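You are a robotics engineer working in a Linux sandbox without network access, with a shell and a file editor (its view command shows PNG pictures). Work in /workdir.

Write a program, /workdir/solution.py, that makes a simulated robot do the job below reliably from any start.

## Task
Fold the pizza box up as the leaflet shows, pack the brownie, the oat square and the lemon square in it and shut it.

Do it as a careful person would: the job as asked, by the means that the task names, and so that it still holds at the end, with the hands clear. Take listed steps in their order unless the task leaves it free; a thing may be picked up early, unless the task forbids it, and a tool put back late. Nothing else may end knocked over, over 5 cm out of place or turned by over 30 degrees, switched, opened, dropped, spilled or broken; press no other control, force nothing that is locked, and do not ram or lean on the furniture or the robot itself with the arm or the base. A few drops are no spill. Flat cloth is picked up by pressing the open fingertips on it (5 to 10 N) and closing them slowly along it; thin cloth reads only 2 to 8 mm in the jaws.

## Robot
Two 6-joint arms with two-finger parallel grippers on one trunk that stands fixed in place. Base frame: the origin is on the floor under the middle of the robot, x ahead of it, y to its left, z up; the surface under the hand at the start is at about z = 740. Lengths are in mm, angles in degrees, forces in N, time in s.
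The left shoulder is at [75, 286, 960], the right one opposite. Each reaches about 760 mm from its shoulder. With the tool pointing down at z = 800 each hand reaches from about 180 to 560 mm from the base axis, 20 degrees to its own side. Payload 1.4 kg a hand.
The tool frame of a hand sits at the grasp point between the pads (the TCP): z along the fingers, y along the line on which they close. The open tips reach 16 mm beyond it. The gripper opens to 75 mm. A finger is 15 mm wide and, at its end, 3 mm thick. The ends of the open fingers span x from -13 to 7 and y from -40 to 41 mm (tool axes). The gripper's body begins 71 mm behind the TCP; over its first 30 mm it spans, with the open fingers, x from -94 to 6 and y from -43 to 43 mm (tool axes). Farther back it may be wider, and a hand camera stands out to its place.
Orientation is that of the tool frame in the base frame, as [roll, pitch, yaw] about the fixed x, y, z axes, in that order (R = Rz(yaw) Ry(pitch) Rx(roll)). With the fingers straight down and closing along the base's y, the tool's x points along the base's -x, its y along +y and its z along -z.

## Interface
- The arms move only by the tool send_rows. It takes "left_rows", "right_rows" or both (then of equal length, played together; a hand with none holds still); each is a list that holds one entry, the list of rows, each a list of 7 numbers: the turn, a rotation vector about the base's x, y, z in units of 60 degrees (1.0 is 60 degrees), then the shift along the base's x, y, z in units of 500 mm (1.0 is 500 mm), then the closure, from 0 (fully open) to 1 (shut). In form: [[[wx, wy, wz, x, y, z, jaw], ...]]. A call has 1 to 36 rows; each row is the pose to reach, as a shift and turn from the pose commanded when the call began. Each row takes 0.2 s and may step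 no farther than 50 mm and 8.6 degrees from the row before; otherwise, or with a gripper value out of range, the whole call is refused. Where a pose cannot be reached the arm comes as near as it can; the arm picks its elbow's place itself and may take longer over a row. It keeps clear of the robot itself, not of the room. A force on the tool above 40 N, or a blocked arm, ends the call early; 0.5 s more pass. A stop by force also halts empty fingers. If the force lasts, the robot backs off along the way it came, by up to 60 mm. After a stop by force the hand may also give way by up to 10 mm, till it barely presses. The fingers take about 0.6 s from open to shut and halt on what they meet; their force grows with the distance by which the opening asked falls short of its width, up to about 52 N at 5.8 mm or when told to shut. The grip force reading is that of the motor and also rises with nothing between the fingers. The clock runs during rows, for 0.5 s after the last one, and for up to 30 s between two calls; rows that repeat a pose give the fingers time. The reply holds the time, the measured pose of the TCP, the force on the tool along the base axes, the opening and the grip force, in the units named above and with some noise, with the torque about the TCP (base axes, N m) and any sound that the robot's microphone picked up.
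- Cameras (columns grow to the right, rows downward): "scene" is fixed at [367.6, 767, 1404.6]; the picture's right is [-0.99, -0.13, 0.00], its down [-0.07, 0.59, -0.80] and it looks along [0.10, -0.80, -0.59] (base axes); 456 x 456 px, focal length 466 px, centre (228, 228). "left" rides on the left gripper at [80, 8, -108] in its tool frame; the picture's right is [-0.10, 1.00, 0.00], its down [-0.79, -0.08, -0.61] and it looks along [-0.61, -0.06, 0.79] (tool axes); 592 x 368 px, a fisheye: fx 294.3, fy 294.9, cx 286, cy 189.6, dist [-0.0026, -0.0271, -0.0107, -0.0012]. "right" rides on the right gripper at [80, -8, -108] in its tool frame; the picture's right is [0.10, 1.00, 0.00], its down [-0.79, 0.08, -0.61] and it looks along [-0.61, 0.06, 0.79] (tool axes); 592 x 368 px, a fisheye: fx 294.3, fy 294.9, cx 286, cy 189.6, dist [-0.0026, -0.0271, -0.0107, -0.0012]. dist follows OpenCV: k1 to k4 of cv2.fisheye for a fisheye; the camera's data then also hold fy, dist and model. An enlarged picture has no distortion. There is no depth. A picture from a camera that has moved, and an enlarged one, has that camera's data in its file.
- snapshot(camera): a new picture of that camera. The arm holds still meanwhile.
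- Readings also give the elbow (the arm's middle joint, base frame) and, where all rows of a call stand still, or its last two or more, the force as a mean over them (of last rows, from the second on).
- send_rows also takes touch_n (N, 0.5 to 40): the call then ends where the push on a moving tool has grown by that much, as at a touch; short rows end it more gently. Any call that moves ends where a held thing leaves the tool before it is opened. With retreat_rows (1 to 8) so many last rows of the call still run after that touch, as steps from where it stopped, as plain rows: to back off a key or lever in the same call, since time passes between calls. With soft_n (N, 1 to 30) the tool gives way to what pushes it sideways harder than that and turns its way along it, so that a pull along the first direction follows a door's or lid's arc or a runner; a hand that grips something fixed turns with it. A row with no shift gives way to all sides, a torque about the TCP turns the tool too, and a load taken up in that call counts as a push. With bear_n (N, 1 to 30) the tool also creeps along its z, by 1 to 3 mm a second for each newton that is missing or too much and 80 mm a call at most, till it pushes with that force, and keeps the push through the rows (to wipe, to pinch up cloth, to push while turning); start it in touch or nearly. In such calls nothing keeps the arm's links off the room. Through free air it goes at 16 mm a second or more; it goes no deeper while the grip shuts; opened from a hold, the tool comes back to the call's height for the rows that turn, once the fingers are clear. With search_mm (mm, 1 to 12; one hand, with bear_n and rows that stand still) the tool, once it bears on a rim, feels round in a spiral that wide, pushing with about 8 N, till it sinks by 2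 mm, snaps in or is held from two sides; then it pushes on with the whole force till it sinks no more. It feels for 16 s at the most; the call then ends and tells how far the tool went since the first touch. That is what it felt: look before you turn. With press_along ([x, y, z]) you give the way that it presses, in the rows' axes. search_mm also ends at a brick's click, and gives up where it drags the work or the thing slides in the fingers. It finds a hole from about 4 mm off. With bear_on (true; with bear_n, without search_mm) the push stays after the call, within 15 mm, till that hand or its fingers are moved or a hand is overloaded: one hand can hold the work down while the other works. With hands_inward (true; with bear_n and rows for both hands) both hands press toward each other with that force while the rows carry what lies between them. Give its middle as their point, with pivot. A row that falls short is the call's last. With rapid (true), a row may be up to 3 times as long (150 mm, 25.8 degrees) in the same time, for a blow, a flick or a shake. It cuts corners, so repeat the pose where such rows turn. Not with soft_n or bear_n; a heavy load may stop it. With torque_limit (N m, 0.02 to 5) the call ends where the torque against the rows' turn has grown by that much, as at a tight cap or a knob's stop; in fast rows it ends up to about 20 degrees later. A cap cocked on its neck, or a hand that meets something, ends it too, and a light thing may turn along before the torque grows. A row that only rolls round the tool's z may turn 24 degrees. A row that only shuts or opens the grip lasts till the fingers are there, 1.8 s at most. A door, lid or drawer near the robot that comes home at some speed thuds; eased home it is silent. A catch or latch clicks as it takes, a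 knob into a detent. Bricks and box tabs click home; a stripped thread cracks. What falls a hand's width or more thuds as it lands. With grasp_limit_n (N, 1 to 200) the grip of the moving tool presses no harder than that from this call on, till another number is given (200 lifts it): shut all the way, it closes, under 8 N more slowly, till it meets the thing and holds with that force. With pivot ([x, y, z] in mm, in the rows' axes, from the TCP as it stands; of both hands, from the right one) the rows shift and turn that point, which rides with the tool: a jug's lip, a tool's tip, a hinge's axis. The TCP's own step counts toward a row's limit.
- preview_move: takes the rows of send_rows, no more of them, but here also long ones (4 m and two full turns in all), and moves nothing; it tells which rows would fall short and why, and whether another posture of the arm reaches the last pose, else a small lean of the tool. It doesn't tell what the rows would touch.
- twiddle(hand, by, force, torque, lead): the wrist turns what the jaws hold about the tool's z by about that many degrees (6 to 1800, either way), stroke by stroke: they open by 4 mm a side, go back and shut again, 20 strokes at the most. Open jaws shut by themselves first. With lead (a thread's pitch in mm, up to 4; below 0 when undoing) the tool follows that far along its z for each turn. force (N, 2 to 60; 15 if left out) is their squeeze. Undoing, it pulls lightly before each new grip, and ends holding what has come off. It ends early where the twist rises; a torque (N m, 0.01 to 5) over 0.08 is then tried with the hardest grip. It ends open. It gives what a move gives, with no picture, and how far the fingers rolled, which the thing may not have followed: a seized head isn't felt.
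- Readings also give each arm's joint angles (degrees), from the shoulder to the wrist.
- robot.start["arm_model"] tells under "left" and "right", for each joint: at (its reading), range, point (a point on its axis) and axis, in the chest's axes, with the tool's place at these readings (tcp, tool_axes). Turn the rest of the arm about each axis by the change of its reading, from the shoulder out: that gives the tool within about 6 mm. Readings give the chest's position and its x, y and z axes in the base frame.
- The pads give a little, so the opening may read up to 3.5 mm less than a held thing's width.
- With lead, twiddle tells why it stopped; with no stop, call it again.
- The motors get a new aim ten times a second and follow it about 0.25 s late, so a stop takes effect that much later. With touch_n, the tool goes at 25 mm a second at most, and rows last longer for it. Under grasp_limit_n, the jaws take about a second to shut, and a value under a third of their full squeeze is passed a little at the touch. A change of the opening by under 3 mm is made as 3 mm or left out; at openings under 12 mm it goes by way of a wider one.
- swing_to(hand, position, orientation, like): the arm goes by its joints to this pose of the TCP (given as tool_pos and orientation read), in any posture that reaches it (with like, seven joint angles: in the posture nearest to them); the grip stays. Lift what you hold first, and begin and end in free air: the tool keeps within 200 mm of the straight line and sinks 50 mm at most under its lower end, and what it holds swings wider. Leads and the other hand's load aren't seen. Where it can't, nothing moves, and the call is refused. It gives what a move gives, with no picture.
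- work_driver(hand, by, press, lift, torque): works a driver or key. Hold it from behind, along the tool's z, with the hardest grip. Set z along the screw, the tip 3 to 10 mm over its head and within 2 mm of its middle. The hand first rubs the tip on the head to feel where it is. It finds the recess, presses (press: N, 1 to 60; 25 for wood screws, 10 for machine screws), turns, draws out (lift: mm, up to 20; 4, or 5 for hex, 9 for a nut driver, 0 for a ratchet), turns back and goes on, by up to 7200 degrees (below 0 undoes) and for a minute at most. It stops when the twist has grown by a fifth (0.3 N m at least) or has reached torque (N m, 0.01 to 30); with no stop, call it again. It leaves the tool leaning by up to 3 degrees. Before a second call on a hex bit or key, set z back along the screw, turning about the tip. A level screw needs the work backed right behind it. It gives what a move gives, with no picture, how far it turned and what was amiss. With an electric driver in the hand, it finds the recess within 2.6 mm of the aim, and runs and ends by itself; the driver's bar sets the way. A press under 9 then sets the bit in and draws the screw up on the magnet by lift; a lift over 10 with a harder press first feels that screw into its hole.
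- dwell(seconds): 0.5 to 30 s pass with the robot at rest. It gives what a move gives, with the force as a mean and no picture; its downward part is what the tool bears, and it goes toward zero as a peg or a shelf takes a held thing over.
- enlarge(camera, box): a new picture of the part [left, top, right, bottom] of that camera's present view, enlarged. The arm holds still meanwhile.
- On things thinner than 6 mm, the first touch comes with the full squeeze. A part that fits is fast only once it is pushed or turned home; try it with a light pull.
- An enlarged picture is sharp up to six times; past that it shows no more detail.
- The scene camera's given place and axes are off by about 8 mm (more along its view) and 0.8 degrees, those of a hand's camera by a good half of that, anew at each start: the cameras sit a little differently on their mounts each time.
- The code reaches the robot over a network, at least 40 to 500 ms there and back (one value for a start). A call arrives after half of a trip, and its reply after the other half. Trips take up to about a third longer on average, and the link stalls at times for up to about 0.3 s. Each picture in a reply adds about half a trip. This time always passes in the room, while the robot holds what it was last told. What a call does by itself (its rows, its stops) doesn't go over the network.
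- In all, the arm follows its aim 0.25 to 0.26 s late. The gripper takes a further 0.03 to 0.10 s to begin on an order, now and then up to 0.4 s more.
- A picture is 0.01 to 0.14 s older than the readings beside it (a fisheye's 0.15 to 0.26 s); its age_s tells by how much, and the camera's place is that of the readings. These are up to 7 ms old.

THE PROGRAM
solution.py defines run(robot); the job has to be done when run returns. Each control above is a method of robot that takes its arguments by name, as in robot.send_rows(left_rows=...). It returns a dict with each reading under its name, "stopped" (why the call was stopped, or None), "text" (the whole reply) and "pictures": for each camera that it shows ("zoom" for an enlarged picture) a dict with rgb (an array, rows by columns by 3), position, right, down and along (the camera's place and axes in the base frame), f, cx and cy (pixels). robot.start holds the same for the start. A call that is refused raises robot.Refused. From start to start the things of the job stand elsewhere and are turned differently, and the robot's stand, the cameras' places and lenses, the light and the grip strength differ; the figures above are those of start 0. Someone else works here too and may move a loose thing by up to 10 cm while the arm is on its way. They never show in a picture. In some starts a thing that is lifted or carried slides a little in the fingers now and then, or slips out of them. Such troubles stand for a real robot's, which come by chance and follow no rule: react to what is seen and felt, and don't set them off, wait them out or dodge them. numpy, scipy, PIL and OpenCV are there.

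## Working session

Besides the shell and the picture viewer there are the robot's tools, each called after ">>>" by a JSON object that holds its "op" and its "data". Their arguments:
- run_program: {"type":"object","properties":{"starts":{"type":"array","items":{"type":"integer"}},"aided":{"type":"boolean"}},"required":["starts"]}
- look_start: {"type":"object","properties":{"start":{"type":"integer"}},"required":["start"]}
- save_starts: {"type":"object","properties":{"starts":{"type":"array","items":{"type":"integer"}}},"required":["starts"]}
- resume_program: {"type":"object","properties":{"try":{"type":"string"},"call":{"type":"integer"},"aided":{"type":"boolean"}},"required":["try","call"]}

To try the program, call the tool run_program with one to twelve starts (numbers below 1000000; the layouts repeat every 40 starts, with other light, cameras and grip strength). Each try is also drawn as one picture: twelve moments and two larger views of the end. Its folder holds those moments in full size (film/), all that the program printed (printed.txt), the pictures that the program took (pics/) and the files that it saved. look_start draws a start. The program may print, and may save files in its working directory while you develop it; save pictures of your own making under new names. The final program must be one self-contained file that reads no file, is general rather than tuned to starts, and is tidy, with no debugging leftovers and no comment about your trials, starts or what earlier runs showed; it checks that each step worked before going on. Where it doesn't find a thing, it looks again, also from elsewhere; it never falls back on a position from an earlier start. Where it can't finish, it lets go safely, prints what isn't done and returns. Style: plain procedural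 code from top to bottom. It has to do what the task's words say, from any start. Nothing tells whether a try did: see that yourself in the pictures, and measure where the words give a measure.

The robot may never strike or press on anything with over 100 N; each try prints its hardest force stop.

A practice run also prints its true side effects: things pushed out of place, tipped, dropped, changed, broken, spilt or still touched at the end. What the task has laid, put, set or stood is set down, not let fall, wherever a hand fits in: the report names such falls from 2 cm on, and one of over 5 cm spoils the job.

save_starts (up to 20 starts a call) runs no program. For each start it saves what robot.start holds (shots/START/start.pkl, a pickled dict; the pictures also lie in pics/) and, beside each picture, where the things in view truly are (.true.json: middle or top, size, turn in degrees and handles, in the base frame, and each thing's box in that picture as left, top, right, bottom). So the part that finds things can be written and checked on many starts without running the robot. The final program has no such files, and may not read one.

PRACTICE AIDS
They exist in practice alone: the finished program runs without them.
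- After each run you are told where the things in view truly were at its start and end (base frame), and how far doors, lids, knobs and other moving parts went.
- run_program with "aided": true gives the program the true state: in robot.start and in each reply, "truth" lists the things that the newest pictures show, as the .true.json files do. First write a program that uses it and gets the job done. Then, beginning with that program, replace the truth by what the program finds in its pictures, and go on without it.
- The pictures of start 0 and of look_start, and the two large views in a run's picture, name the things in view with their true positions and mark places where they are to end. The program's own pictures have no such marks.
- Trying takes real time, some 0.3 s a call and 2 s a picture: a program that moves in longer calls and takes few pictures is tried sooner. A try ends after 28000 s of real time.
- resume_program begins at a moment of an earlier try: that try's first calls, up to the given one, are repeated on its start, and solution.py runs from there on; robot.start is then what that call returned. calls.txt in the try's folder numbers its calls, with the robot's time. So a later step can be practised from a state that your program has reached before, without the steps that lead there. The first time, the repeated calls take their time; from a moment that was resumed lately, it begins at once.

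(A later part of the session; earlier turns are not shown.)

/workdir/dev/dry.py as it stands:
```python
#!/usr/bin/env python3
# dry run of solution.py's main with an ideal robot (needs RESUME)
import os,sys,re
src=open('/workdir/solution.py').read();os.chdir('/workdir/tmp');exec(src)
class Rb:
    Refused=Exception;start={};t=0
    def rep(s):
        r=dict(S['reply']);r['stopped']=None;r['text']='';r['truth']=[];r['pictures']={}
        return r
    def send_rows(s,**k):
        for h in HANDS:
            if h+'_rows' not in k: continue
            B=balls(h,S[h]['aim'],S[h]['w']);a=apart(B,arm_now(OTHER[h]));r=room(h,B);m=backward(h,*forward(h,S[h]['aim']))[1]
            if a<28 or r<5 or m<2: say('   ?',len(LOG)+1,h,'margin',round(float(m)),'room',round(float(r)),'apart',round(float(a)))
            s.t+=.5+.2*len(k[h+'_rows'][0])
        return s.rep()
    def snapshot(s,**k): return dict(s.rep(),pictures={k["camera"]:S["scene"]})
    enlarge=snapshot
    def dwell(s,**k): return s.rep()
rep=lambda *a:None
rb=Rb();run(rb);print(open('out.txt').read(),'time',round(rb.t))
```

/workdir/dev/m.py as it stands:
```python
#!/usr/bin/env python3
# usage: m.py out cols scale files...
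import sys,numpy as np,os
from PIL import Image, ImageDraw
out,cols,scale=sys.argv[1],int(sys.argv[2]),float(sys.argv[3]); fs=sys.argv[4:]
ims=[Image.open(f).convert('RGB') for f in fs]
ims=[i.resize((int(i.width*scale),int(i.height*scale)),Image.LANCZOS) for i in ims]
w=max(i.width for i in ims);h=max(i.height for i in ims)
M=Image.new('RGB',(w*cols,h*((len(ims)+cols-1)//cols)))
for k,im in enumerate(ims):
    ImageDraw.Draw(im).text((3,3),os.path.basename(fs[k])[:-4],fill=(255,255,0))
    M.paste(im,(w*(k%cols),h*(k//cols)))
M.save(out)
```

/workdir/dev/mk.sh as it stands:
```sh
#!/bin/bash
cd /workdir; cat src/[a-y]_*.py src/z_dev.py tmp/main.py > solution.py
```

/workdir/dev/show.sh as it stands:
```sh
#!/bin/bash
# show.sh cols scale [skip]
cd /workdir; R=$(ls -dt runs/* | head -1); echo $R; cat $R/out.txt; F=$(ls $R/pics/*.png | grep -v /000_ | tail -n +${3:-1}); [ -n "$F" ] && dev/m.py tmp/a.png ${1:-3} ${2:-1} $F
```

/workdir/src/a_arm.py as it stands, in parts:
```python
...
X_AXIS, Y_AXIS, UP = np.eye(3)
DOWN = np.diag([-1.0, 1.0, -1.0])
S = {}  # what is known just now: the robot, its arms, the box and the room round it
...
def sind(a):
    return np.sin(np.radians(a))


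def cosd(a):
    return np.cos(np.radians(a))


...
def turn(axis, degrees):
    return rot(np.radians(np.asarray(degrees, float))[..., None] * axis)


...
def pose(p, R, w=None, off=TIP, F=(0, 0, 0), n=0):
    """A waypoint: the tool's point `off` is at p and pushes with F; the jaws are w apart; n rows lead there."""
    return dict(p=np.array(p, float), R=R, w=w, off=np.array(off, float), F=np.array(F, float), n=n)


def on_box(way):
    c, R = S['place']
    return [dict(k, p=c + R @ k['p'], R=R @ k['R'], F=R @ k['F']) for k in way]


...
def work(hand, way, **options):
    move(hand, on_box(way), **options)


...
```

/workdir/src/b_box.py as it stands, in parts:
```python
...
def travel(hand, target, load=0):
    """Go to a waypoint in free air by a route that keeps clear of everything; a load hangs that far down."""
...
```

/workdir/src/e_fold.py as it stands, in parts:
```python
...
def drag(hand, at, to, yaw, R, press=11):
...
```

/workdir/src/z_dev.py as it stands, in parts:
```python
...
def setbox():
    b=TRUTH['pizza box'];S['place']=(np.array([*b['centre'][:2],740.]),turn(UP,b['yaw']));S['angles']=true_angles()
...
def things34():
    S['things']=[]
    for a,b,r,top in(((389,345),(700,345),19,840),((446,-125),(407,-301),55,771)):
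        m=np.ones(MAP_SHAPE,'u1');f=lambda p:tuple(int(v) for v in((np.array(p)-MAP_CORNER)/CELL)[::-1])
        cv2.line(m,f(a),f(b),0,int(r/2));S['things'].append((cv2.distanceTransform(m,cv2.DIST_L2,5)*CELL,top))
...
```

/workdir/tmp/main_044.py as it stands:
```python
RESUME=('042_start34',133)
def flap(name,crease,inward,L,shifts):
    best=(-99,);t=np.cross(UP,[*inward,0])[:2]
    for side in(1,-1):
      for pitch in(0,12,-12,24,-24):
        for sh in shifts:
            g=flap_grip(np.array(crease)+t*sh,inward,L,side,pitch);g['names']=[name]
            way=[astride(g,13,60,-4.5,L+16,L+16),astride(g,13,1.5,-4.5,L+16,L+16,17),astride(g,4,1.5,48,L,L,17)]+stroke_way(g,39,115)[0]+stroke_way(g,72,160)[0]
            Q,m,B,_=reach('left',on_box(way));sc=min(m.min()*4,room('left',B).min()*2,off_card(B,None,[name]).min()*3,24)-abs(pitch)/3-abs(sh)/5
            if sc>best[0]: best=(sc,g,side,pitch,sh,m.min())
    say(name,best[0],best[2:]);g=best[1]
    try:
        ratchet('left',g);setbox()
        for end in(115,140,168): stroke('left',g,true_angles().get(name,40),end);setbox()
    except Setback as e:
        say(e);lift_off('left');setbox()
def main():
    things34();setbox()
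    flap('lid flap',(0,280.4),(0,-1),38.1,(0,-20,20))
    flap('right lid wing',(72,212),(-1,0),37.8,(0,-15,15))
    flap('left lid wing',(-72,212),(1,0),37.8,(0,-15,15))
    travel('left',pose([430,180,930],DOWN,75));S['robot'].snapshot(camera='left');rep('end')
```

```bash
cd /workdir && dev/show.sh 2 1
```

```text
runs/046_start34
lid flap 24.0 (1, 0, 0, np.float64(10.73171434232674))
37.67694373422088 [25. 50.  3.] [ 0.3  0.6 -0.8]
150 fold 115 l 0,245,3 e-1,-1,-2 F1,-0,-11 w36.6 | 242,172,-90 fw89 iw92 lbe61 lfe90 ls89 lf113 rbe72 rfe90 rs89 wt88
151 off l 0,245,57 e-0,-0,-1 F-0,-0,2 w69.6 | 242,172,-90 lf60
152 fold 140 l 0,258,22 e-0,-3,-3 F-2,-7,-2 w28.9 | 242,172,-90 lf145
153 off l 0,232,57 e0,2,-1 F-0,-0,2 w69.9 | 242,172,-90 lf78
154 fold 165 l 0,252,11 e-2,-5,-5 F-0,-2,-10 w18.5 | 242,172,-90 lf170
155 off l 0,231,57 e0,1,0 F-0,-0,2 w70.3 | 242,172,-90 lf93
161 drag l 6,151,63 e1,1,-0 F0,0,2 w59.6 | 261,151,-92 
right lid wing 16.0 (1, -24, 0, np.float64(44.44901546583972))
163 press l 59,212,3 e0,-3,-1 F-2,0,-16 w53.3 | 261,151,-92 
164 squeeze l 59,212,3 e2,-3,-2 F-3,0,-16 w46.6 | 262,150,-92 
165 tilt l 68,212,3 e-13,-5,-7 F1,-1,-11 w21.8 | 261,149,-93 
167 squeeze l 68,212,3 e3,-4,-1 F-2,0,-16 w43.7 | 262,148,-93 
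168 tilt l 68,212,3 e-7,-4,-5 F-0,-1,-10 w27.8 | 262,148,-93 rlw2
170 squeeze l 68,212,3 e6,-4,-2 F-3,1,-17 w43.3 | 262,147,-93 
171 tilt l 68,212,3 e-4,-5,-5 F-1,-2,-9 w27.0 | 262,147,-94 
173 squeeze l 68,212,3 e8,-5,-2 F-3,1,-17 w43.3 | 262,146,-94 
174 tilt l 68,212,3 e-4,-6,-7 F-2,-2,-7 w18.5 | 261,145,-94 rlw6
176 squeeze l 68,212,3 e10,-7,-2 F-3,1,-18 w42.5 | 261,146,-94 
177 tilt l 68,212,3 e-3,-9,-8 F-2,-2,-8 w15.2 | 260,146,-95 
179 squeeze l 68,212,3 e11,-9,-1 F-3,2,-19 w42.2 | 260,146,-95 
180 tilt l 68,212,3 e2,-14,-7 F-3,-1,-8 w19.6 | 259,147,-94 rlw12
182 squeeze l 68,212,3 e12,2,-1 F-3,-0,-16 w34.8 | 258,146,-94 rlw8
183 tilt l 68,212,3 e5,0,-1 F-4,-3,-6 w34.8 | 255,150,-93 rlw36
185 back l 47,212,22 e1,-0,-0 F-0,-1,2 w74.7 | 253,152,-91 rlw10
186 fold 115 l 41,212,3 e-3,-4,-4 F-2,-0,-14 w32.2 | 253,151,-92 
187 off l 41,212,57 e0,-0,-1 F-0,-1,5 w70.3 | 254,151,-92 
188 fold 140 l 56,212,17 e-2,-2,-4 F-2,0,-14 w17.8 | 253,150,-92 
189 off l 41,212,57 e1,-1,-2 F-0,-1,5 w69.9 | 253,150,-92 
191 fold 165 l 51,212,9 e-1,-4,-4 F-2,-1,-12 w7.8 | 253,149,-92 rlw15
192 off l 41,212,57 e-0,-0,-1 F-0,-1,5 w70.3 | 253,149,-92 
left lid wing 16.0 (-1, -24, 0, np.float64(35.800354291524236))
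194 press l -59,212,3 e-2,-5,-2 F3,0,-16 w53.6 | 253,149,-92 
195 squeeze l -59,212,3 e-4,-5,-3 F4,0,-18 w47.0 | 254,149,-92 
196 tilt l -68,212,3 e16,-4,-8 F-2,1,-17 w12.9 | 254,151,-92 
198 squeeze l -68,212,3 e-6,-6,-3 F3,-0,-15 w45.1 | 254,152,-91 
199 tilt l -68,212,3 e7,-4,-7 F-1,-0,-15 w21.5 | 254,152,-91 
201 squeeze l -68,212,3 e-8,-5,-3 F3,0,-17 w44.4 | 254,152,-91 
202 tilt l -68,212,3 e4,-4,-6 F-0,0,-16 w22.9 | 254,153,-91 llw2
204 squeeze l -68,212,3 e-10,-6,-3 F4,0,-17 w44.0 | 254,153,-91 
205 tilt l -68,212,3 e4,-5,-8 F-0,-0,-14 w12.2 | 253,153,-91 llw12
207 squeeze l -68,212,3 e-12,-7,-3 F4,1,-19 w39.2 | 253,153,-91 
208 tilt l -68,212,3 e-9,-6,-2 F2,-1,-14 w35.9 | 253,153,-91 llw48
210 squeeze l -68,212,3 e-12,-6,-2 F4,1,-18 w35.9 | 253,154,-91 llw20
211 tilt l -68,212,3 e-8,-6,-2 F2,-1,-15 w33.3 | 253,154,-91 llw70
213 squeeze l -68,212,3 e-11,-7,-2 F4,0,-17 w31.4 | 253,154,-91 llw33
214 tilt l -68,212,3 e-7,-6,-2 F2,-0,-16 w28.9 | 253,154,-91 llw89
215 back l -47,212,22 e0,-1,-0 F-0,-1,3 w74.7 | 250,152,-93 llw46
216 fold 115 l -30,212,3 e4,-4,-1 F3,1,-16 w40.0 | 250,152,-93 llw115
217 off l -30,212,57 e0,-0,-0 F-0,-1,4 w70.3 | 250,152,-93 llw59
218 fold 140 l -50,212,22 e5,-3,-3 F4,1,-21 w30.7 | 250,152,-93 llw144
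219 off l -23,212,57 e-0,1,1 F-0,-1,4 w69.9 | 250,152,-93 llw78
220 fold 165 l -44,212,11 e3,-4,-4 F2,0,-23 w18.5 | 250,153,-93 llw171
221 off l -23,212,57 e1,-0,1 F-1,-1,4 w69.6 | 250,153,-93 llw93
223 end | 250,153,-93 
```

```bash
cd /workdir
cat > tmp/main.py <<'EOF'
RESUME=('046_start34',223)
exec(open('/workdir/tmp/main_044.py').read().split('def main')[0].split('\n',1)[1])
def along(a): return np.array([0,cosd(a),sind(a)])
def peg(bw,lid,r=115,gap=8,slope=0,yaw=15,F=0):
    T=bw+lid;n=along(T+90)
    p=np.array([72,81.6,1.5])+47.3*along(bw)+r*along(T)-(gap+1.5)*n
    R=turn(UP,-yaw)@turn(Y_AXIS,90-slope)@turn(UP,90)@DOWN
    k=np.clip(slope/20,0,1)
    return pose(p-k*30*X_AXIS+k*(gap-2)*n,R,0,(0,0,-12+26*k),F*n)
def front_clamp(tip,pitch=35,w=0,up=0,press=0,n=0):
    R=turn(X_AXIS,tip)@turn(Y_AXIS,-pitch)@turn(UP,180)@DOWN
    hinge=np.array([0,-83,0])
    return pose(hinge+turn(X_AXIS,tip)@([-38,-78.2,22]-hinge)+up*UP,R,w,F=-press*UP,n=n)
def main():
    things34();setbox();dry=not S['robot'].start
    if dry: globals()['setbox']=lambda:0
    flap('right lid wing',(72,212),(-1,0),37.8,(0,-15,15))
    drag('left',(0,40),(370,150),-90,turn(UP,90)@DOWN)
    if dry: S['place']=(np.array([365,150,740.]),turn(UP,-90))
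    travel('left',on_box([front_clamp(0,w=30,up=70)])[0])
    work('left',[front_clamp(0,w=30),front_clamp(0,n=5)],grasp_limit_n=200);rep('clamp','left')
    work('left',[front_clamp(22,press=2)]);rep('tip','left')
    k=peg(14,11);out=dict(k,p=k['p']+[55,0,0])
    travel('right',on_box([out])[0]);work('right',[k]);rep('peg','right')
    work('left',[front_clamp(0,press=5)]);rep('flat','left')
    for T in(45,70,95,120,140):
        work('right',[peg(.56*t,.44*t,F=.8+t/80) for t in(T-12,T)]);rep(T,'left','right')
    S['robot'].snapshot(camera='scene')
    work('left',[front_clamp(0,w=30,n=3),dict(front_clamp(0,w=30),p=np.array([-110,-100,90]))]);rep('free','right')
    travel('left',pose([250,330,930],DOWN,75))
    for T in(150,160,168,174,180):
        work('right',[peg(min(.56*T,90),T-min(.56*T,90),slope=(T-140),F=3+(T-140)/20)]);rep(T,'right')
    for F in(10,18):
        work('right',[peg(90,90,slope=40,F=F)]);rep('press','right')
    S['robot'].snapshot(camera='left')
    k=peg(90,90,slope=40);work('right',[k,dict(k,p=k['p']+30*UP)]);rep('up','right')
    work('right',[dict(k,p=k['p']+[70,0,60])]);rep('off','right')
    S['robot'].dwell(seconds=10);rep('wait');S['robot'].snapshot(camera='left')
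EOF
dev/mk.sh && python3 dev/dry.py | tail -20
```

```text
right lid wing 16.0 (1, -24, 0, np.float64(49.31837173147363))
Traceback (most recent call last):
  File "<string>", line 700, in run
  File "<string>", line 730, in main
  File "<string>", line 223, in work
  File "<string>", line 217, in move
Setback: a pose is beyond the right arm

 time 106
```

```bash
cd /workdir && ls -la . src dev tmp | head -120 && wc -l src/*.py
```

```text
.:
total 80
drwxr-xr-x  9 agent agent  4096 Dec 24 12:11 .
drwxr-xr-x 22 root  root   4096 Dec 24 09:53 ..
drwxr-xr-x  2 agent agent  4096 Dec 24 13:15 dev
drwxr-xr-x  2 agent agent  4096 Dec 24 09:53 pics
drwxr-xr-x 48 agent agent  4096 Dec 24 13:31 runs
drwxr-xr-x 42 agent agent  4096 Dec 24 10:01 shots
-rw-r--r--  1 agent agent 35423 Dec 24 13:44 solution.py
drwxr-xr-x  2 agent agent  4096 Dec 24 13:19 src
drwxr-xr-x  3 agent agent  4096 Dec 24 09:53 start0
drwxr-xr-x  2 agent agent  4096 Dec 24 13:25 tmp

dev:
total 92
drwxr-xr-x 2 agent agent 4096 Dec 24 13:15 .
drwxr-xr-x 9 agent agent 4096 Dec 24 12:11 ..
-rwxr-xr-x 1 agent agent  547 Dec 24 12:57 ang.py
-rwxr-xr-x 1 agent agent  991 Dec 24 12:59 dry.py
-rw-r--r-- 1 agent agent  234 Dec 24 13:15 env.py
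-rw-r--r-- 1 agent agent 4188 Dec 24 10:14 flatfit.py
-rw-r--r-- 1 agent agent 1764 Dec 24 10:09 k1.py
-rw-r--r-- 1 agent agent 7459 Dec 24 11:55 k2.py
-rw-r--r-- 1 agent agent 2647 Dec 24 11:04 k3.py
-rw-r--r-- 1 agent agent  855 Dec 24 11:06 k4.py
-rw-r--r-- 1 agent agent 2957 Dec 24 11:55 k5.py
-rw-r--r-- 1 agent agent 6410 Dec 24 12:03 k6.py
-rw-r--r-- 1 agent agent 6340 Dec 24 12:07 k7.py
-rw-r--r-- 1 agent agent  879 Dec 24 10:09 kin.py
-rw-r--r-- 1 agent agent 2142 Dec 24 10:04 lib0.py
-rwxr-xr-x 1 agent agent  606 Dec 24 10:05 m.py
-rwxr-xr-x 1 agent agent   83 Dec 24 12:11 mk.sh
-rwxr-xr-x 1 agent agent  219 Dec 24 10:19 show.sh
-rw-r--r-- 1 agent agent  883 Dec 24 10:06 vis0.py

src:
total 48
drwxr-xr-x 2 agent agent  4096 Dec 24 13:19 .
drwxr-xr-x 9 agent agent  4096 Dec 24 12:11 ..
-rw-r--r-- 1 agent agent  9448 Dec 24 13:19 a_arm.py
-rw-r--r-- 1 agent agent  8988 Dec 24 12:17 b_box.py
-rw-r--r-- 1 agent agent 10815 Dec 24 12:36 e_fold.py
-rw-r--r-- 1 agent agent  3983 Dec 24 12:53 z_dev.py

tmp:
total 106020
drwxr-xr-x 2 agent agent     4096 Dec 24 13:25 .
drwxr-xr-x 9 agent agent     4096 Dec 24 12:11 ..
-rw-r--r-- 1 agent agent   319562 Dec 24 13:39 a.png
-rw-r--r-- 1 agent agent  1607901 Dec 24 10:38 b.png
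-rw-r--r-- 1 agent agent    97275 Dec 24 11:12 bd.pkl
-rw-r--r-- 1 agent agent     2204 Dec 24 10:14 cal.py
-rw-r--r-- 1 agent agent 88756507 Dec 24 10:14 flat.pkl
-rw-r--r-- 1 agent agent   140919 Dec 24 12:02 lay.pkl
-rw-r--r-- 1 agent agent     1615 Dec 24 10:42 lay.py
-rw-r--r-- 1 agent agent  1913973 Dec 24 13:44 log.pkl
-rw-r--r-- 1 agent agent     2189 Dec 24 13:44 main.py
-rw-r--r-- 1 agent agent     2438 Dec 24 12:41 main_035.py
-rw-r--r-- 1 agent agent     1192 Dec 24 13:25 main_044.py
-rw-r--r-- 1 agent agent      660 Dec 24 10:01 montage.py
-rw-r--r-- 1 agent agent  2579507 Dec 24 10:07 ortho.png
-rw-r--r-- 1 agent agent      286 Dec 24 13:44 out.txt
-rw-r--r-- 1 agent agent  3856661 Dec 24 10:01 scene0.png
-rw-r--r-- 1 agent agent  3952658 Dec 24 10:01 scene12.png
-rw-r--r-- 1 agent agent  3904434 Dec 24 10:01 scene24.png
-rw-r--r-- 1 agent agent  1327339 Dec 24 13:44 state.pkl
-rw-r--r-- 1 agent agent      850 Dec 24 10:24 stiff.py
-rw-r--r-- 1 agent agent      799 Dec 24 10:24 stiff2.py
-rw-r--r-- 1 agent agent      828 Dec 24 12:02 t1.py
-rw-r--r-- 1 agent agent      899 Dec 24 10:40 t2.py
-rw-r--r-- 1 agent agent      417 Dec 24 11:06 t3.py
-rw-r--r-- 1 agent agent     1143 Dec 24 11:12 t4.py
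-rw-r--r-- 1 agent agent     2892 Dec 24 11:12 t5.py
-rw-r--r-- 1 agent agent      965 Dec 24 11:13 t6.py
-rw-r--r-- 1 agent agent      400 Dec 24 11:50 t7.py
  233 src/a_arm.py
  185 src/b_box.py
  219 src/e_fold.py
   69 src/z_dev.py
  706 total
```

```bash
cd /workdir && cat src/a_arm.py src/b_box.py
```

```text
"""Fold the pizza box as its leaflet shows, pack the three cakes in it and shut it.

Lengths are in mm, forces in N. The box frame has its origin on the table under the middle of the
box's floor, x across the box and y toward the lid.
"""
import cv2
import numpy as np
from scipy.ndimage import map_coordinates
from scipy.optimize import least_squares
from scipy.spatial import cKDTree
from scipy.spatial.transform import Rotation

HANDS = ('left', 'right')
OTHER = {'left': 'right', 'right': 'left'}
SIGN = {'left': 1, 'right': -1}
TABLE = 740.0
X_AXIS, Y_AXIS, UP = np.eye(3)
DOWN = np.diag([-1.0, 1.0, -1.0])
S = {}  # what is known just now: the robot, its arms, the box and the room round it


class Setback(Exception):
    """A move or a step did not go as planned."""


def sind(a):
    return np.sin(np.radians(a))


def cosd(a):
    return np.cos(np.radians(a))


def norm(v):
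    return np.linalg.norm(v, axis=-1)


def rot(w):
    w = np.asarray(w, float)
    return Rotation.from_rotvec(w.reshape(-1, 3)).as_matrix().reshape(w.shape[:-1] + (3, 3))


def turn(axis, degrees):
    return rot(np.radians(np.asarray(degrees, float))[..., None] * axis)


def rotvec(R):
    return Rotation.from_matrix(R.reshape(-1, 3, 3)).as_rotvec().reshape(R.shape[:-1])


def times(R, v):
    return (R @ np.asarray(v, float)[..., None])[..., 0]


def inverse(R):
    return np.swapaxes(R, -1, -2)


# ---------------------------------------------------------------- the arms

Q_ZERO = np.radians([0, 0, 90, 0, 90, 0])
Q_LOW = np.radians([-148, -88, 2, -88, 2, -118])
Q_HIGH = np.radians([173, 118, 175, 88, 178, 118])
JOINTS = np.array([[60, 0, 919.1], [80, 0, 960], [80, 0, 1224], [325, 0, 1284], [399, 0, 1284], [434.3, 0, 1284]])
TCP = np.array([565.3, 0, 1240])
TOOL = np.array([[0, 0, 1.0], [0, 1, 0], [-1, 0, 0]])
TIP = np.array([0, 0, 14.0])  # the fingertips in the tool frame
MASSES = [(1, 1.24, (80, 0, 1092)), (2, 0.85, (202.5, 0, 1254)), (3, 0.46, (362, 0, 1284)),
          (4, 0.35, (434.3, 0, 1284)), (5, 0.7, (480.3, 0, 1280))]  # link, kg, place
STIFFNESS = np.array([80, 80, 80, 10, 10, 10.0])  # N m per radian
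FRICTION = np.radians([0.3, 0.85, 0.55, 0.3, 0.45, 0.45])  # how far the joints trail their command


def links(hand, q):
    """Turn and shift of each link, and the point and direction of each joint's axis."""
    s = SIGN[hand]
    axes = np.array([[0, 0, -s], [0, 1, 0], [0, 1, 0], [0, 1, 0], [0, 0, s], [-s, 0, 0]], float)
    turns = rot((q - Q_ZERO)[..., None] * axes)
    R, t, out = np.eye(3), np.array([0, 300.0 * s, 0]) + 0 * q[..., :3], []
    for i in range(6):
        point = R @ JOINTS[i] + t
        R = R @ turns[..., i, :, :]
        t = point - R @ JOINTS[i]
        out.append((R, t, point, R @ axes[i]))
    return out


def forward(hand, q):
    R, t = links(hand, q)[5][:2]
    return R @ TCP + t, R @ TOOL


def backward(hand, p, R):
    """Joint angles for a tool pose, and their margin to the limits in degrees (below 0: out of reach)."""
    s = SIGN[hand]
    c = p + R @ [-44, 0, -166.3] - [60, 300 * s, 960]
    az = np.arctan2(c[..., 1], c[..., 0])
    ca, sa = np.cos(az)[..., None], np.sin(az)[..., None]
    M = R @ TOOL.T
    m0, m1 = ca * M[..., 0, :] + sa * M[..., 1, :], ca * M[..., 1, :] - sa * M[..., 0, :]
    pitch = (np.arctan2(-M[..., 2, 0], m0[..., 0]) + np.pi / 2) % (2 * np.pi) - np.pi / 2
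    r, z = np.hypot(c[..., 0], c[..., 1]) - 20 - 74 * np.cos(pitch), c[..., 2] + 74 * np.sin(pitch)
    d = np.hypot(r, z)
    upper = np.arctan2(r, z) - np.arccos(np.clip((264 ** 2 + d * d - 252.24 ** 2) / (528 * d), -1, 1))
    fore = np.arctan2(r - 264 * np.sin(upper), z - 264 * np.cos(upper)) % (2 * np.pi) - np.radians(76.24)
    q = np.stack([-s * az, upper, fore - upper + np.pi / 2, pitch - fore,
                  np.pi / 2 + s * np.arcsin(np.clip(m1[..., 0], -1, 1)), -s * np.arctan2(-m1[..., 2], m1[..., 1])], -1)
    return q, np.minimum(np.degrees(np.minimum(q - Q_LOW, Q_HIGH - q)).min(-1), (514 - d) / 2)


def torques(L, point, force):
    """Joint torques (N m) of a force at a point."""
    return np.stack([(np.cross(axis, point - at) * force).sum(-1) for _, _, at, axis in L], -1) / 1000


def weight_torques(hand, q):
    L = links(hand, q)
    return sum(torques(L, L[i][0] @ c + L[i][1], -9.81 * m * UP) * (np.arange(6) <= i) for i, m, c in MASSES)


def misreading(hand, q):
    """True minus read joint angles: an offset, a bend under the arm's weight and play in the gears."""
    offset, bend, play = S['errors'][hand]
    tau = weight_torques(hand, q)
    return np.radians(offset + bend * tau + play * np.tanh(tau / 0.05))


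def read_joints(hand):
    R = Rotation.from_euler('xyz', S['reply'][hand + '_orientation'], degrees=True).as_matrix()
    return backward(hand, np.array(S['reply'][hand + '_tool_pos']), R)[0]


def true_pose(hand):
    q = read_joints(hand)
    return forward(hand, q + misreading(hand, q))


def opening(hand):
    return S['reply'][hand + '_gripper_width']


def take_over(hand, w):
    """Go on from where the arm is read to be."""
    q = read_joints(hand)
    S[hand] = dict(sent=q, aim=q + misreading(hand, q), lead=np.zeros(6), w=w, F=np.zeros(3), off=np.zeros(3))


# ---------------------------------------------------------------- moving

def pose(p, R, w=None, off=TIP, F=(0, 0, 0), n=0):
    """A waypoint: the tool's point `off` is at p and pushes with F; the jaws are w apart; n rows lead there."""
    return dict(p=np.array(p, float), R=R, w=w, off=np.array(off, float), F=np.array(F, float), n=n)


def on_box(way):
    c, R = S['place']
    return [dict(k, p=c + R @ k['p'], R=R @ k['R'], F=R @ k['F']) for k in way]


def tool_poses(way):
    return np.array([k['p'] - k['R'] @ k['off'] for k in way]), np.array([k['R'] for k in way])


def send(hand, Q, W, **options):
    """Play joint targets and openings as rows."""
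    arm, rows = S[hand], []
    p, R = forward(hand, np.vstack([arm['sent'], Q]))
    parts = np.maximum(norm(np.diff(p, axis=0)) / 44, np.degrees(norm(rotvec(R[1:] @ inverse(R[:-1])))) / 7.8)
    joint_steps = np.degrees(abs(np.diff(np.vstack([arm['sent'], Q]), axis=0))).max(1)
    parts = np.maximum(parts, joint_steps / (5.5 if norm(arm['F']) > 6 else 11))
    for a, b, w, m in zip(np.vstack([arm['sent'], Q]), Q, W, parts.astype(int) + 1):
        rows += [np.r_[a + (b - a) * (i + 1) / m, w] for i in range(m)]
    for first in range(0, len(rows), 36):
        chunk = np.array(rows[first:first + 36])
        (p0, R0), (p, R) = forward(hand, arm['sent']), forward(hand, chunk[:, :6])
        table = np.c_[np.degrees(rotvec(R @ R0.T)) / 60, (p - p0) / 500, np.clip(1 - chunk[:, 6] / 75, 0, 1)]
        S['reply'] = reply = S['robot'].send_rows(**{hand + '_rows': [table.tolist()]}, **options)
        arm['sent'], arm['w'] = chunk[-1, :6], chunk[-1, 6]
        if reply['stopped'] or 'out of reach' in reply['text']:
            take_over(hand, arm['w'] if arm['w'] == 0 else opening(hand))
            raise Setback(reply['stopped'] or 'the %s arm fell short' % hand)


def follow(hand, Q, W, push=0, wait=0, **options):
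    """Take the arm through the true joint angles Q, allowing for misreading and friction."""
    arm, lead = S[hand], []
    for step in np.diff(np.vstack([arm['aim'], Q]), axis=0):
        arm['lead'] = np.clip(arm['lead'] + 3 * step, -FRICTION, FRICTION)
        lead.append(arm['lead'])
    aims = np.clip(Q - misreading(hand, Q) + lead + push, Q_LOW + 0.02, Q_HIGH - 0.02)
    send(hand, np.vstack([aims] + [aims[-1]] * wait), list(W) + [W[-1]] * wait, **options)
    arm['aim'] = Q[-1]


def overshoot(hand, Q, point, force):
    """How far the soft joints must be aimed beyond Q to push with that force."""
    push = torques(links(hand, Q), point, force) / STIFFNESS
    return push * np.minimum(1, 86 / (norm(forward(hand, Q + push)[0] - forward(hand, Q)[0]) + 1e-9))[..., None]


def move(hand, way, step=30, swing=6.5, **options):
    """Go straight from waypoint to waypoint."""
    arm, rows = S[hand], []
    (p, R), w, F, off = forward(hand, arm['aim']), arm['w'], arm['F'], arm['off']
    for k in way:
        start, v = p + R @ k['off'], rotvec(k['R'] @ R.T)
        far = max(norm(k['p'] - start), norm(k['p'] - k['R'] @ k['off'] - p))
        n = k['n'] or int(max(far / step, np.degrees(norm(v)) / swing, norm(k['F'] - F) / 3.5)) + 1
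        w = w if k['w'] is None else k['w']
        for t in np.arange(1, n + 1) / n:
            Rt, c = rot(v * t) @ R, start + (k['p'] - start) * t
            rows.append((c - Rt @ k['off'], Rt, w, c + Rt @ (off - k['off']) * (1 - t), F + (k['F'] - F) * t))
        p, R, F, off = rows[-1][0], rows[-1][1], k['F'], k['off']
    P, R, W, touch, forces = (np.array(column) for column in zip(*rows))
    Q, margin = backward(hand, P, R)
    if margin.min() < -1:
        raise Setback('a pose is beyond the %s arm' % hand)
    follow(hand, Q, W, overshoot(hand, Q, touch, forces), **options)
    arm['F'], arm['off'] = F, off


def work(hand, way, **options):
    move(hand, on_box(way), **options)


def pushing(hand):
    """The force with which the tool pushes, from how far the joints stay behind their command."""
    q, trust = read_joints(hand), 1 / np.array([0.4, 1.3, 0.8, 0.1, 0.08, 0.08])
    p, R = forward(hand, q)
    J = torques(links(hand, q), p + R @ S[hand]['off'], np.eye(3)).T
    return np.linalg.lstsq(J * trust[:, None], STIFFNESS * (S[hand]['sent'] - q) * trust, rcond=None)[0]


# ---------------------------------------------------------------- the box

def mirrored(half):
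    return half + [(-x, y) for x, y in half[::-1]]


def flipped(s, outline):
    return [(s * x, y) for x, y in outline]


# Each panel: its parent, a point of its crease, the way out from there and its outline, all as it lies flat.
PANELS = {'floor': (None, (0, 0), (0, 1), mirrored([(76.5, 81.6), (76.5, -81.6)])),
          'front wall': ('floor', (0, -81.6), (0, -1), mirrored([(76.3, -81.6), (76.3, -128.6)])),
          'wall top': ('front wall', (0, -128.6), (0, -1), mirrored([(72.4, -128.6), (72, -135.3)])),
          'inner wall': ('wall top', (0, -135.3), (0, -1), mirrored([(72, -135.3), (69.6, -178.4)])),
          'back wall': ('floor', (0, 81.6), (0, 1), mirrored([(75.5, 128.9), (75.5, 81.6)])),
          'lid': ('back wall', (0, 128.9), (0, 1), mirrored([(72, 280.4), (72, 128.9)])),
          'lid flap': ('lid', (0, 280.4), (0, 1), mirrored([(54.8, 318.5), (66.4, 280.4)]))}
SIDE = {-1: 'left', 1: 'right'}
for s, name in SIDE.items():
    PANELS[name + ' side'] = ('floor', (76.5 * s, 0), (s, 0), flipped(
        s, [(76.5, 78.25), (121.9, 78.25), (121.9, -78.25), (76.5, -78.25)]))
    PANELS[name + ' front ear'] = (name + ' side', (0, -78.25), (0, -1), flipped(
        s, [(78.6, -78.25), (119.9, -78.25), (119.8, -117.2), (109.6, -136.9), (78.6, -136.9)]))
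    PANELS[name + ' back ear'] = (name + ' side', (0, 78.25), (0, 1), flipped(
        s, [(78.7, 78.25), (78.7, 131.9), (110.5, 131.9), (120, 112.4), (120, 78.25)]))
    PANELS[name + ' lid wing'] = ('lid', (72 * s, 0), (s, 0), flipped(
        s, [(72, 273), (109.7, 258.1), (109.8, 176.7), (102.6, 162.3), (94.8, 150), (86.9, 141.1), (79, 135.9),
            (72, 134.2)]))


def panel_frames(angles):
    """Turn and shift that take each panel from flat to its place in the box frame."""
    frames = {}
    for name, (parent, crease, out, _) in PANELS.items():
        R0, t0 = frames[parent] if parent else (np.eye(3), np.zeros(3))
        crease, R = np.array([*crease, 1.5]), turn(np.array([out[1], -out[0], 0.0]), angles.get(name, 0))
        frames[name] = (R0 @ R, t0 + R0 @ (crease - R @ crease))
    return frames


def spread(outline, step=8):
    """Points all over a panel."""
    P = np.array(outline, 'f4')
    grid = np.mgrid[P[:, 0].min():P[:, 0].max():step, P[:, 1].min():P[:, 1].max():step].reshape(2, -1).T
    points = [p for p in grid if cv2.pointPolygonTest(P, (float(p[0]), float(p[1])), False) > 0]
    for a, b in zip(P, np.roll(P, 1, 0)):
        points += list(np.linspace(a, b, int(norm(b - a) / step) + 2))
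    return np.c_[points, np.full(len(points), 1.5)]


PANEL_POINTS = {name: spread(panel[3]) for name, panel in PANELS.items()}


def card_points(angles, skip=()):
    return np.vstack([PANEL_POINTS[name] @ R.T + t for name, (R, t) in panel_frames(angles).items() if name not in skip])


def to_box(p):
    return (p - S['place'][0]) @ S['place'][1]


def from_box(p):
    return np.asarray(p, float) @ S['place'][1].T + S['place'][0]


# ---------------------------------------------------------------- keeping clear

# The arm as balls (x, y, z, radius): a finger and the gripper in the tool frame, the rest on its links.
FINGER = np.array([(0, 2, 8, 6), (-8, 5, -15, 13), (-15, 9, -44, 20), (-50, 10, -50, 15), (-82, 11, -56, 15)], float)
PALM = np.array([(-20, 22, -78, 24), (-68, 22, -78, 24), (-20, -22, -78, 24), (-68, -22, -78, 24), (-44, 0, -105, 32),
                 (-44, 0, -135, 32), (-44, 0, -166, 32), (92, 0, -120, 22), (20, 0, -118, 10), (55, 0, -119, 10)], float)
LIMBS = {3: np.array([(399, 0, 1319, 33), (399, 0, 1349, 33), (325, 0, 1284, 38), (362, 0, 1314, 38)], float),
         2: np.array([(x, 0, 1284, 35) for x in (275, 225, 175, 125, 80)], float),
         1: np.array([(80, 0, z, 40) for z in (1224, 1145, 1066)], float)}
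RADII = np.vstack([FINGER, FINGER, PALM, *LIMBS.values()])[:, 3]
CELL, MAP_CORNER, MAP_SHAPE = 4.0, np.array([0, -700.0]), (250, 350)  # the map of the table


def balls(hand, q, w):
    L = links(hand, q)
    R, p = L[5][0] @ TOOL, L[5][0] @ TCP + L[5][1]
    finger = FINGER[:, :3] + np.asarray(w, float)[..., None, None] * [0, 0.5, 0] + 0 * p[..., None, :]
    tool = np.concatenate([finger, finger * [1, -1, 1], PALM[:, :3] + 0 * p[..., None, :]], -2)
    limbs = [B[:, :3] @ inverse(L[i][0]) + L[i][1][..., None, :] for i, B in LIMBS.items()]
    return np.concatenate([tool @ inverse(R) + p[..., None, :]] + limbs, -2)


def on_map(distances, P):
    cell = np.clip(((P[..., :2] - MAP_CORNER) / CELL + 0.5).astype(int), 0, np.array(MAP_SHAPE) - 1)
    return distances[cell[..., 0], cell[..., 1]]


def off_body(hand, B):
    """Least distance of the balls from the robot's chest and shoulder."""
    d = np.minimum(np.hypot(np.maximum(B[..., 0] - 161, 0), np.maximum(B[..., 2] - 857, 0)),
                   np.hypot(B[..., 0] - 60, B[..., 1] - 300 * SIGN[hand]) - 57)
    return (d - RADII)[..., :-6].min(-1)


def room(hand, B):
    """Least distance of the balls from the robot's body, the table and the things on it."""
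    d = B[..., 2] - TABLE - 3
    d[..., [0, 1, 5, 6]] = 999
    for distances, top in S['things']:
        d = np.minimum(d, np.hypot(on_map(distances, B), np.maximum(B[..., 2] - top, 0)))
    return np.minimum((d - RADII).min(-1), off_body(hand, B))


def off_card(B, angles=None, skip=()):
    """Least distance of the balls from the panels that stand up."""
    P = card_points(angles or S['angles'], skip)
    P = np.vstack([from_box(P[P[:, 2] > 8]), np.zeros(3)])
    return (np.minimum(cKDTree(P).query(B, distance_upper_bound=120)[0], 120) - RADII).min(-1)


def apart(B, other):
    """Least distance of the balls from those of the other arm, in any of its poses."""
    A, C = B.reshape(-1, 3).astype('f4'), other.reshape(-1, 3).astype('f4')
    d = np.sqrt(np.maximum((A * A).sum(1)[:, None] + (C * C).sum(1) - 2 * A @ C.T, 0))
    d -= np.tile(RADII, len(C) // len(RADII)).astype('f4')
    return (d.min(1).reshape(B.shape[:-1]) - RADII).min(-1)


def arm_now(hand):
    """The arm where it is and where it is aimed."""
    return balls(hand, np.array([S[hand]['aim'], S[hand]['sent']]), S[hand]['w'])


def reach(hand, way):
    """Joint angles, their margins and the balls along a way, and the balls where its forces aim the arm."""
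    P, R = tool_poses(way)
    Q, margin = backward(hand, P, R)
    W = [k['w'] or 0 for k in way]
    push = overshoot(hand, Q, np.array([k['p'] for k in way]), np.array([k['F'] for k in way]))
    return Q, margin, balls(hand, Q, W), balls(hand, Q + push, W)


def between(points):
    return np.vstack([np.linspace(a, b, int(np.degrees(abs(b - a).max()) / 3.5) + 2)[1:]
                      for a, b in zip(points[:-1], points[1:])])


def raised(hand, p, R, z):
    """Joint angles at the highest place up to z over a pose that the arm reaches."""
    Q, margin = backward(hand, p + np.linspace(0, max(z - p[2], 0), 9)[:, None] * UP, R + np.zeros((9, 1, 1)))
    return Q[max(np.cumprod(margin > 2).sum() - 1, 0)]


def travel(hand, target, load=0):
    """Go to a waypoint in free air by a route that keeps clear of everything; a load hangs that far down."""
    arm, dice = S[hand], np.random.default_rng(0)
    w = arm['w'] if target['w'] is None else target['w']
    start, end = forward(hand, arm['aim']), (target['p'] - target['R'] @ target['off'], target['R'])
    goal, margin = backward(hand, *end)
    if margin < -1:
        raise Setback('a pose is beyond the %s arm' % hand)
    other, best = arm_now(OTHER[hand]), (-np.inf, None)
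    for attempt in range(160):
        heights = [0, 860, 900, 950][attempt] + np.zeros(2) if attempt < 4 else dice.uniform(800, 1000, 2)
        a, b = raised(hand, *start, heights[0]), raised(hand, *end, heights[1])
        middle = (a + b) / 2 + (attempt > 3) * dice.normal(0, [0.3, 0.35, 0.25, 0.3, 0.25, 0.2])
        Q = between([arm['aim'], a, np.clip(middle, Q_LOW + 0.1, Q_HIGH - 0.1), b, goal])
        B = balls(hand, Q, max(w, arm['w']))
        tips = forward(hand, Q)[0][:, 2] - 14 - load - TABLE
        clear = np.min([room(hand, B) * 2, off_card(B - load * UP) * 1.5, apart(B, other) - 5, tips], 0)
        score = clear.min() - min(clear[0], clear[-1], 30)
        if score > best[0]:
            best = (score, Q)
        if score > -3:
            break
    if best[0] < -20:
        raise Setback('no clear way for the %s arm' % hand)
    p, R = forward(hand, np.vstack([arm['aim'], best[1]]))
    cost = np.cumsum(np.maximum(norm(np.diff(p, axis=0)) / 38, np.degrees(norm(rotvec(R[1:] @ inverse(R[:-1])))) / 7.2))
    at = np.linspace(0, cost[-1], int(cost[-1]) + 2)[1:]
    Q = np.array([np.interp(at, np.r_[0, cost], np.r_[first, column]) for first, column in zip(arm['aim'], best[1].T)]).T
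    arm['F'], arm['off'] = np.zeros(3), target['off']
    follow(hand, Q, [w] * len(Q))


def park(hand):
    travel(hand, pose([280, 340 * SIGN[hand], 950], DOWN, 75))
```

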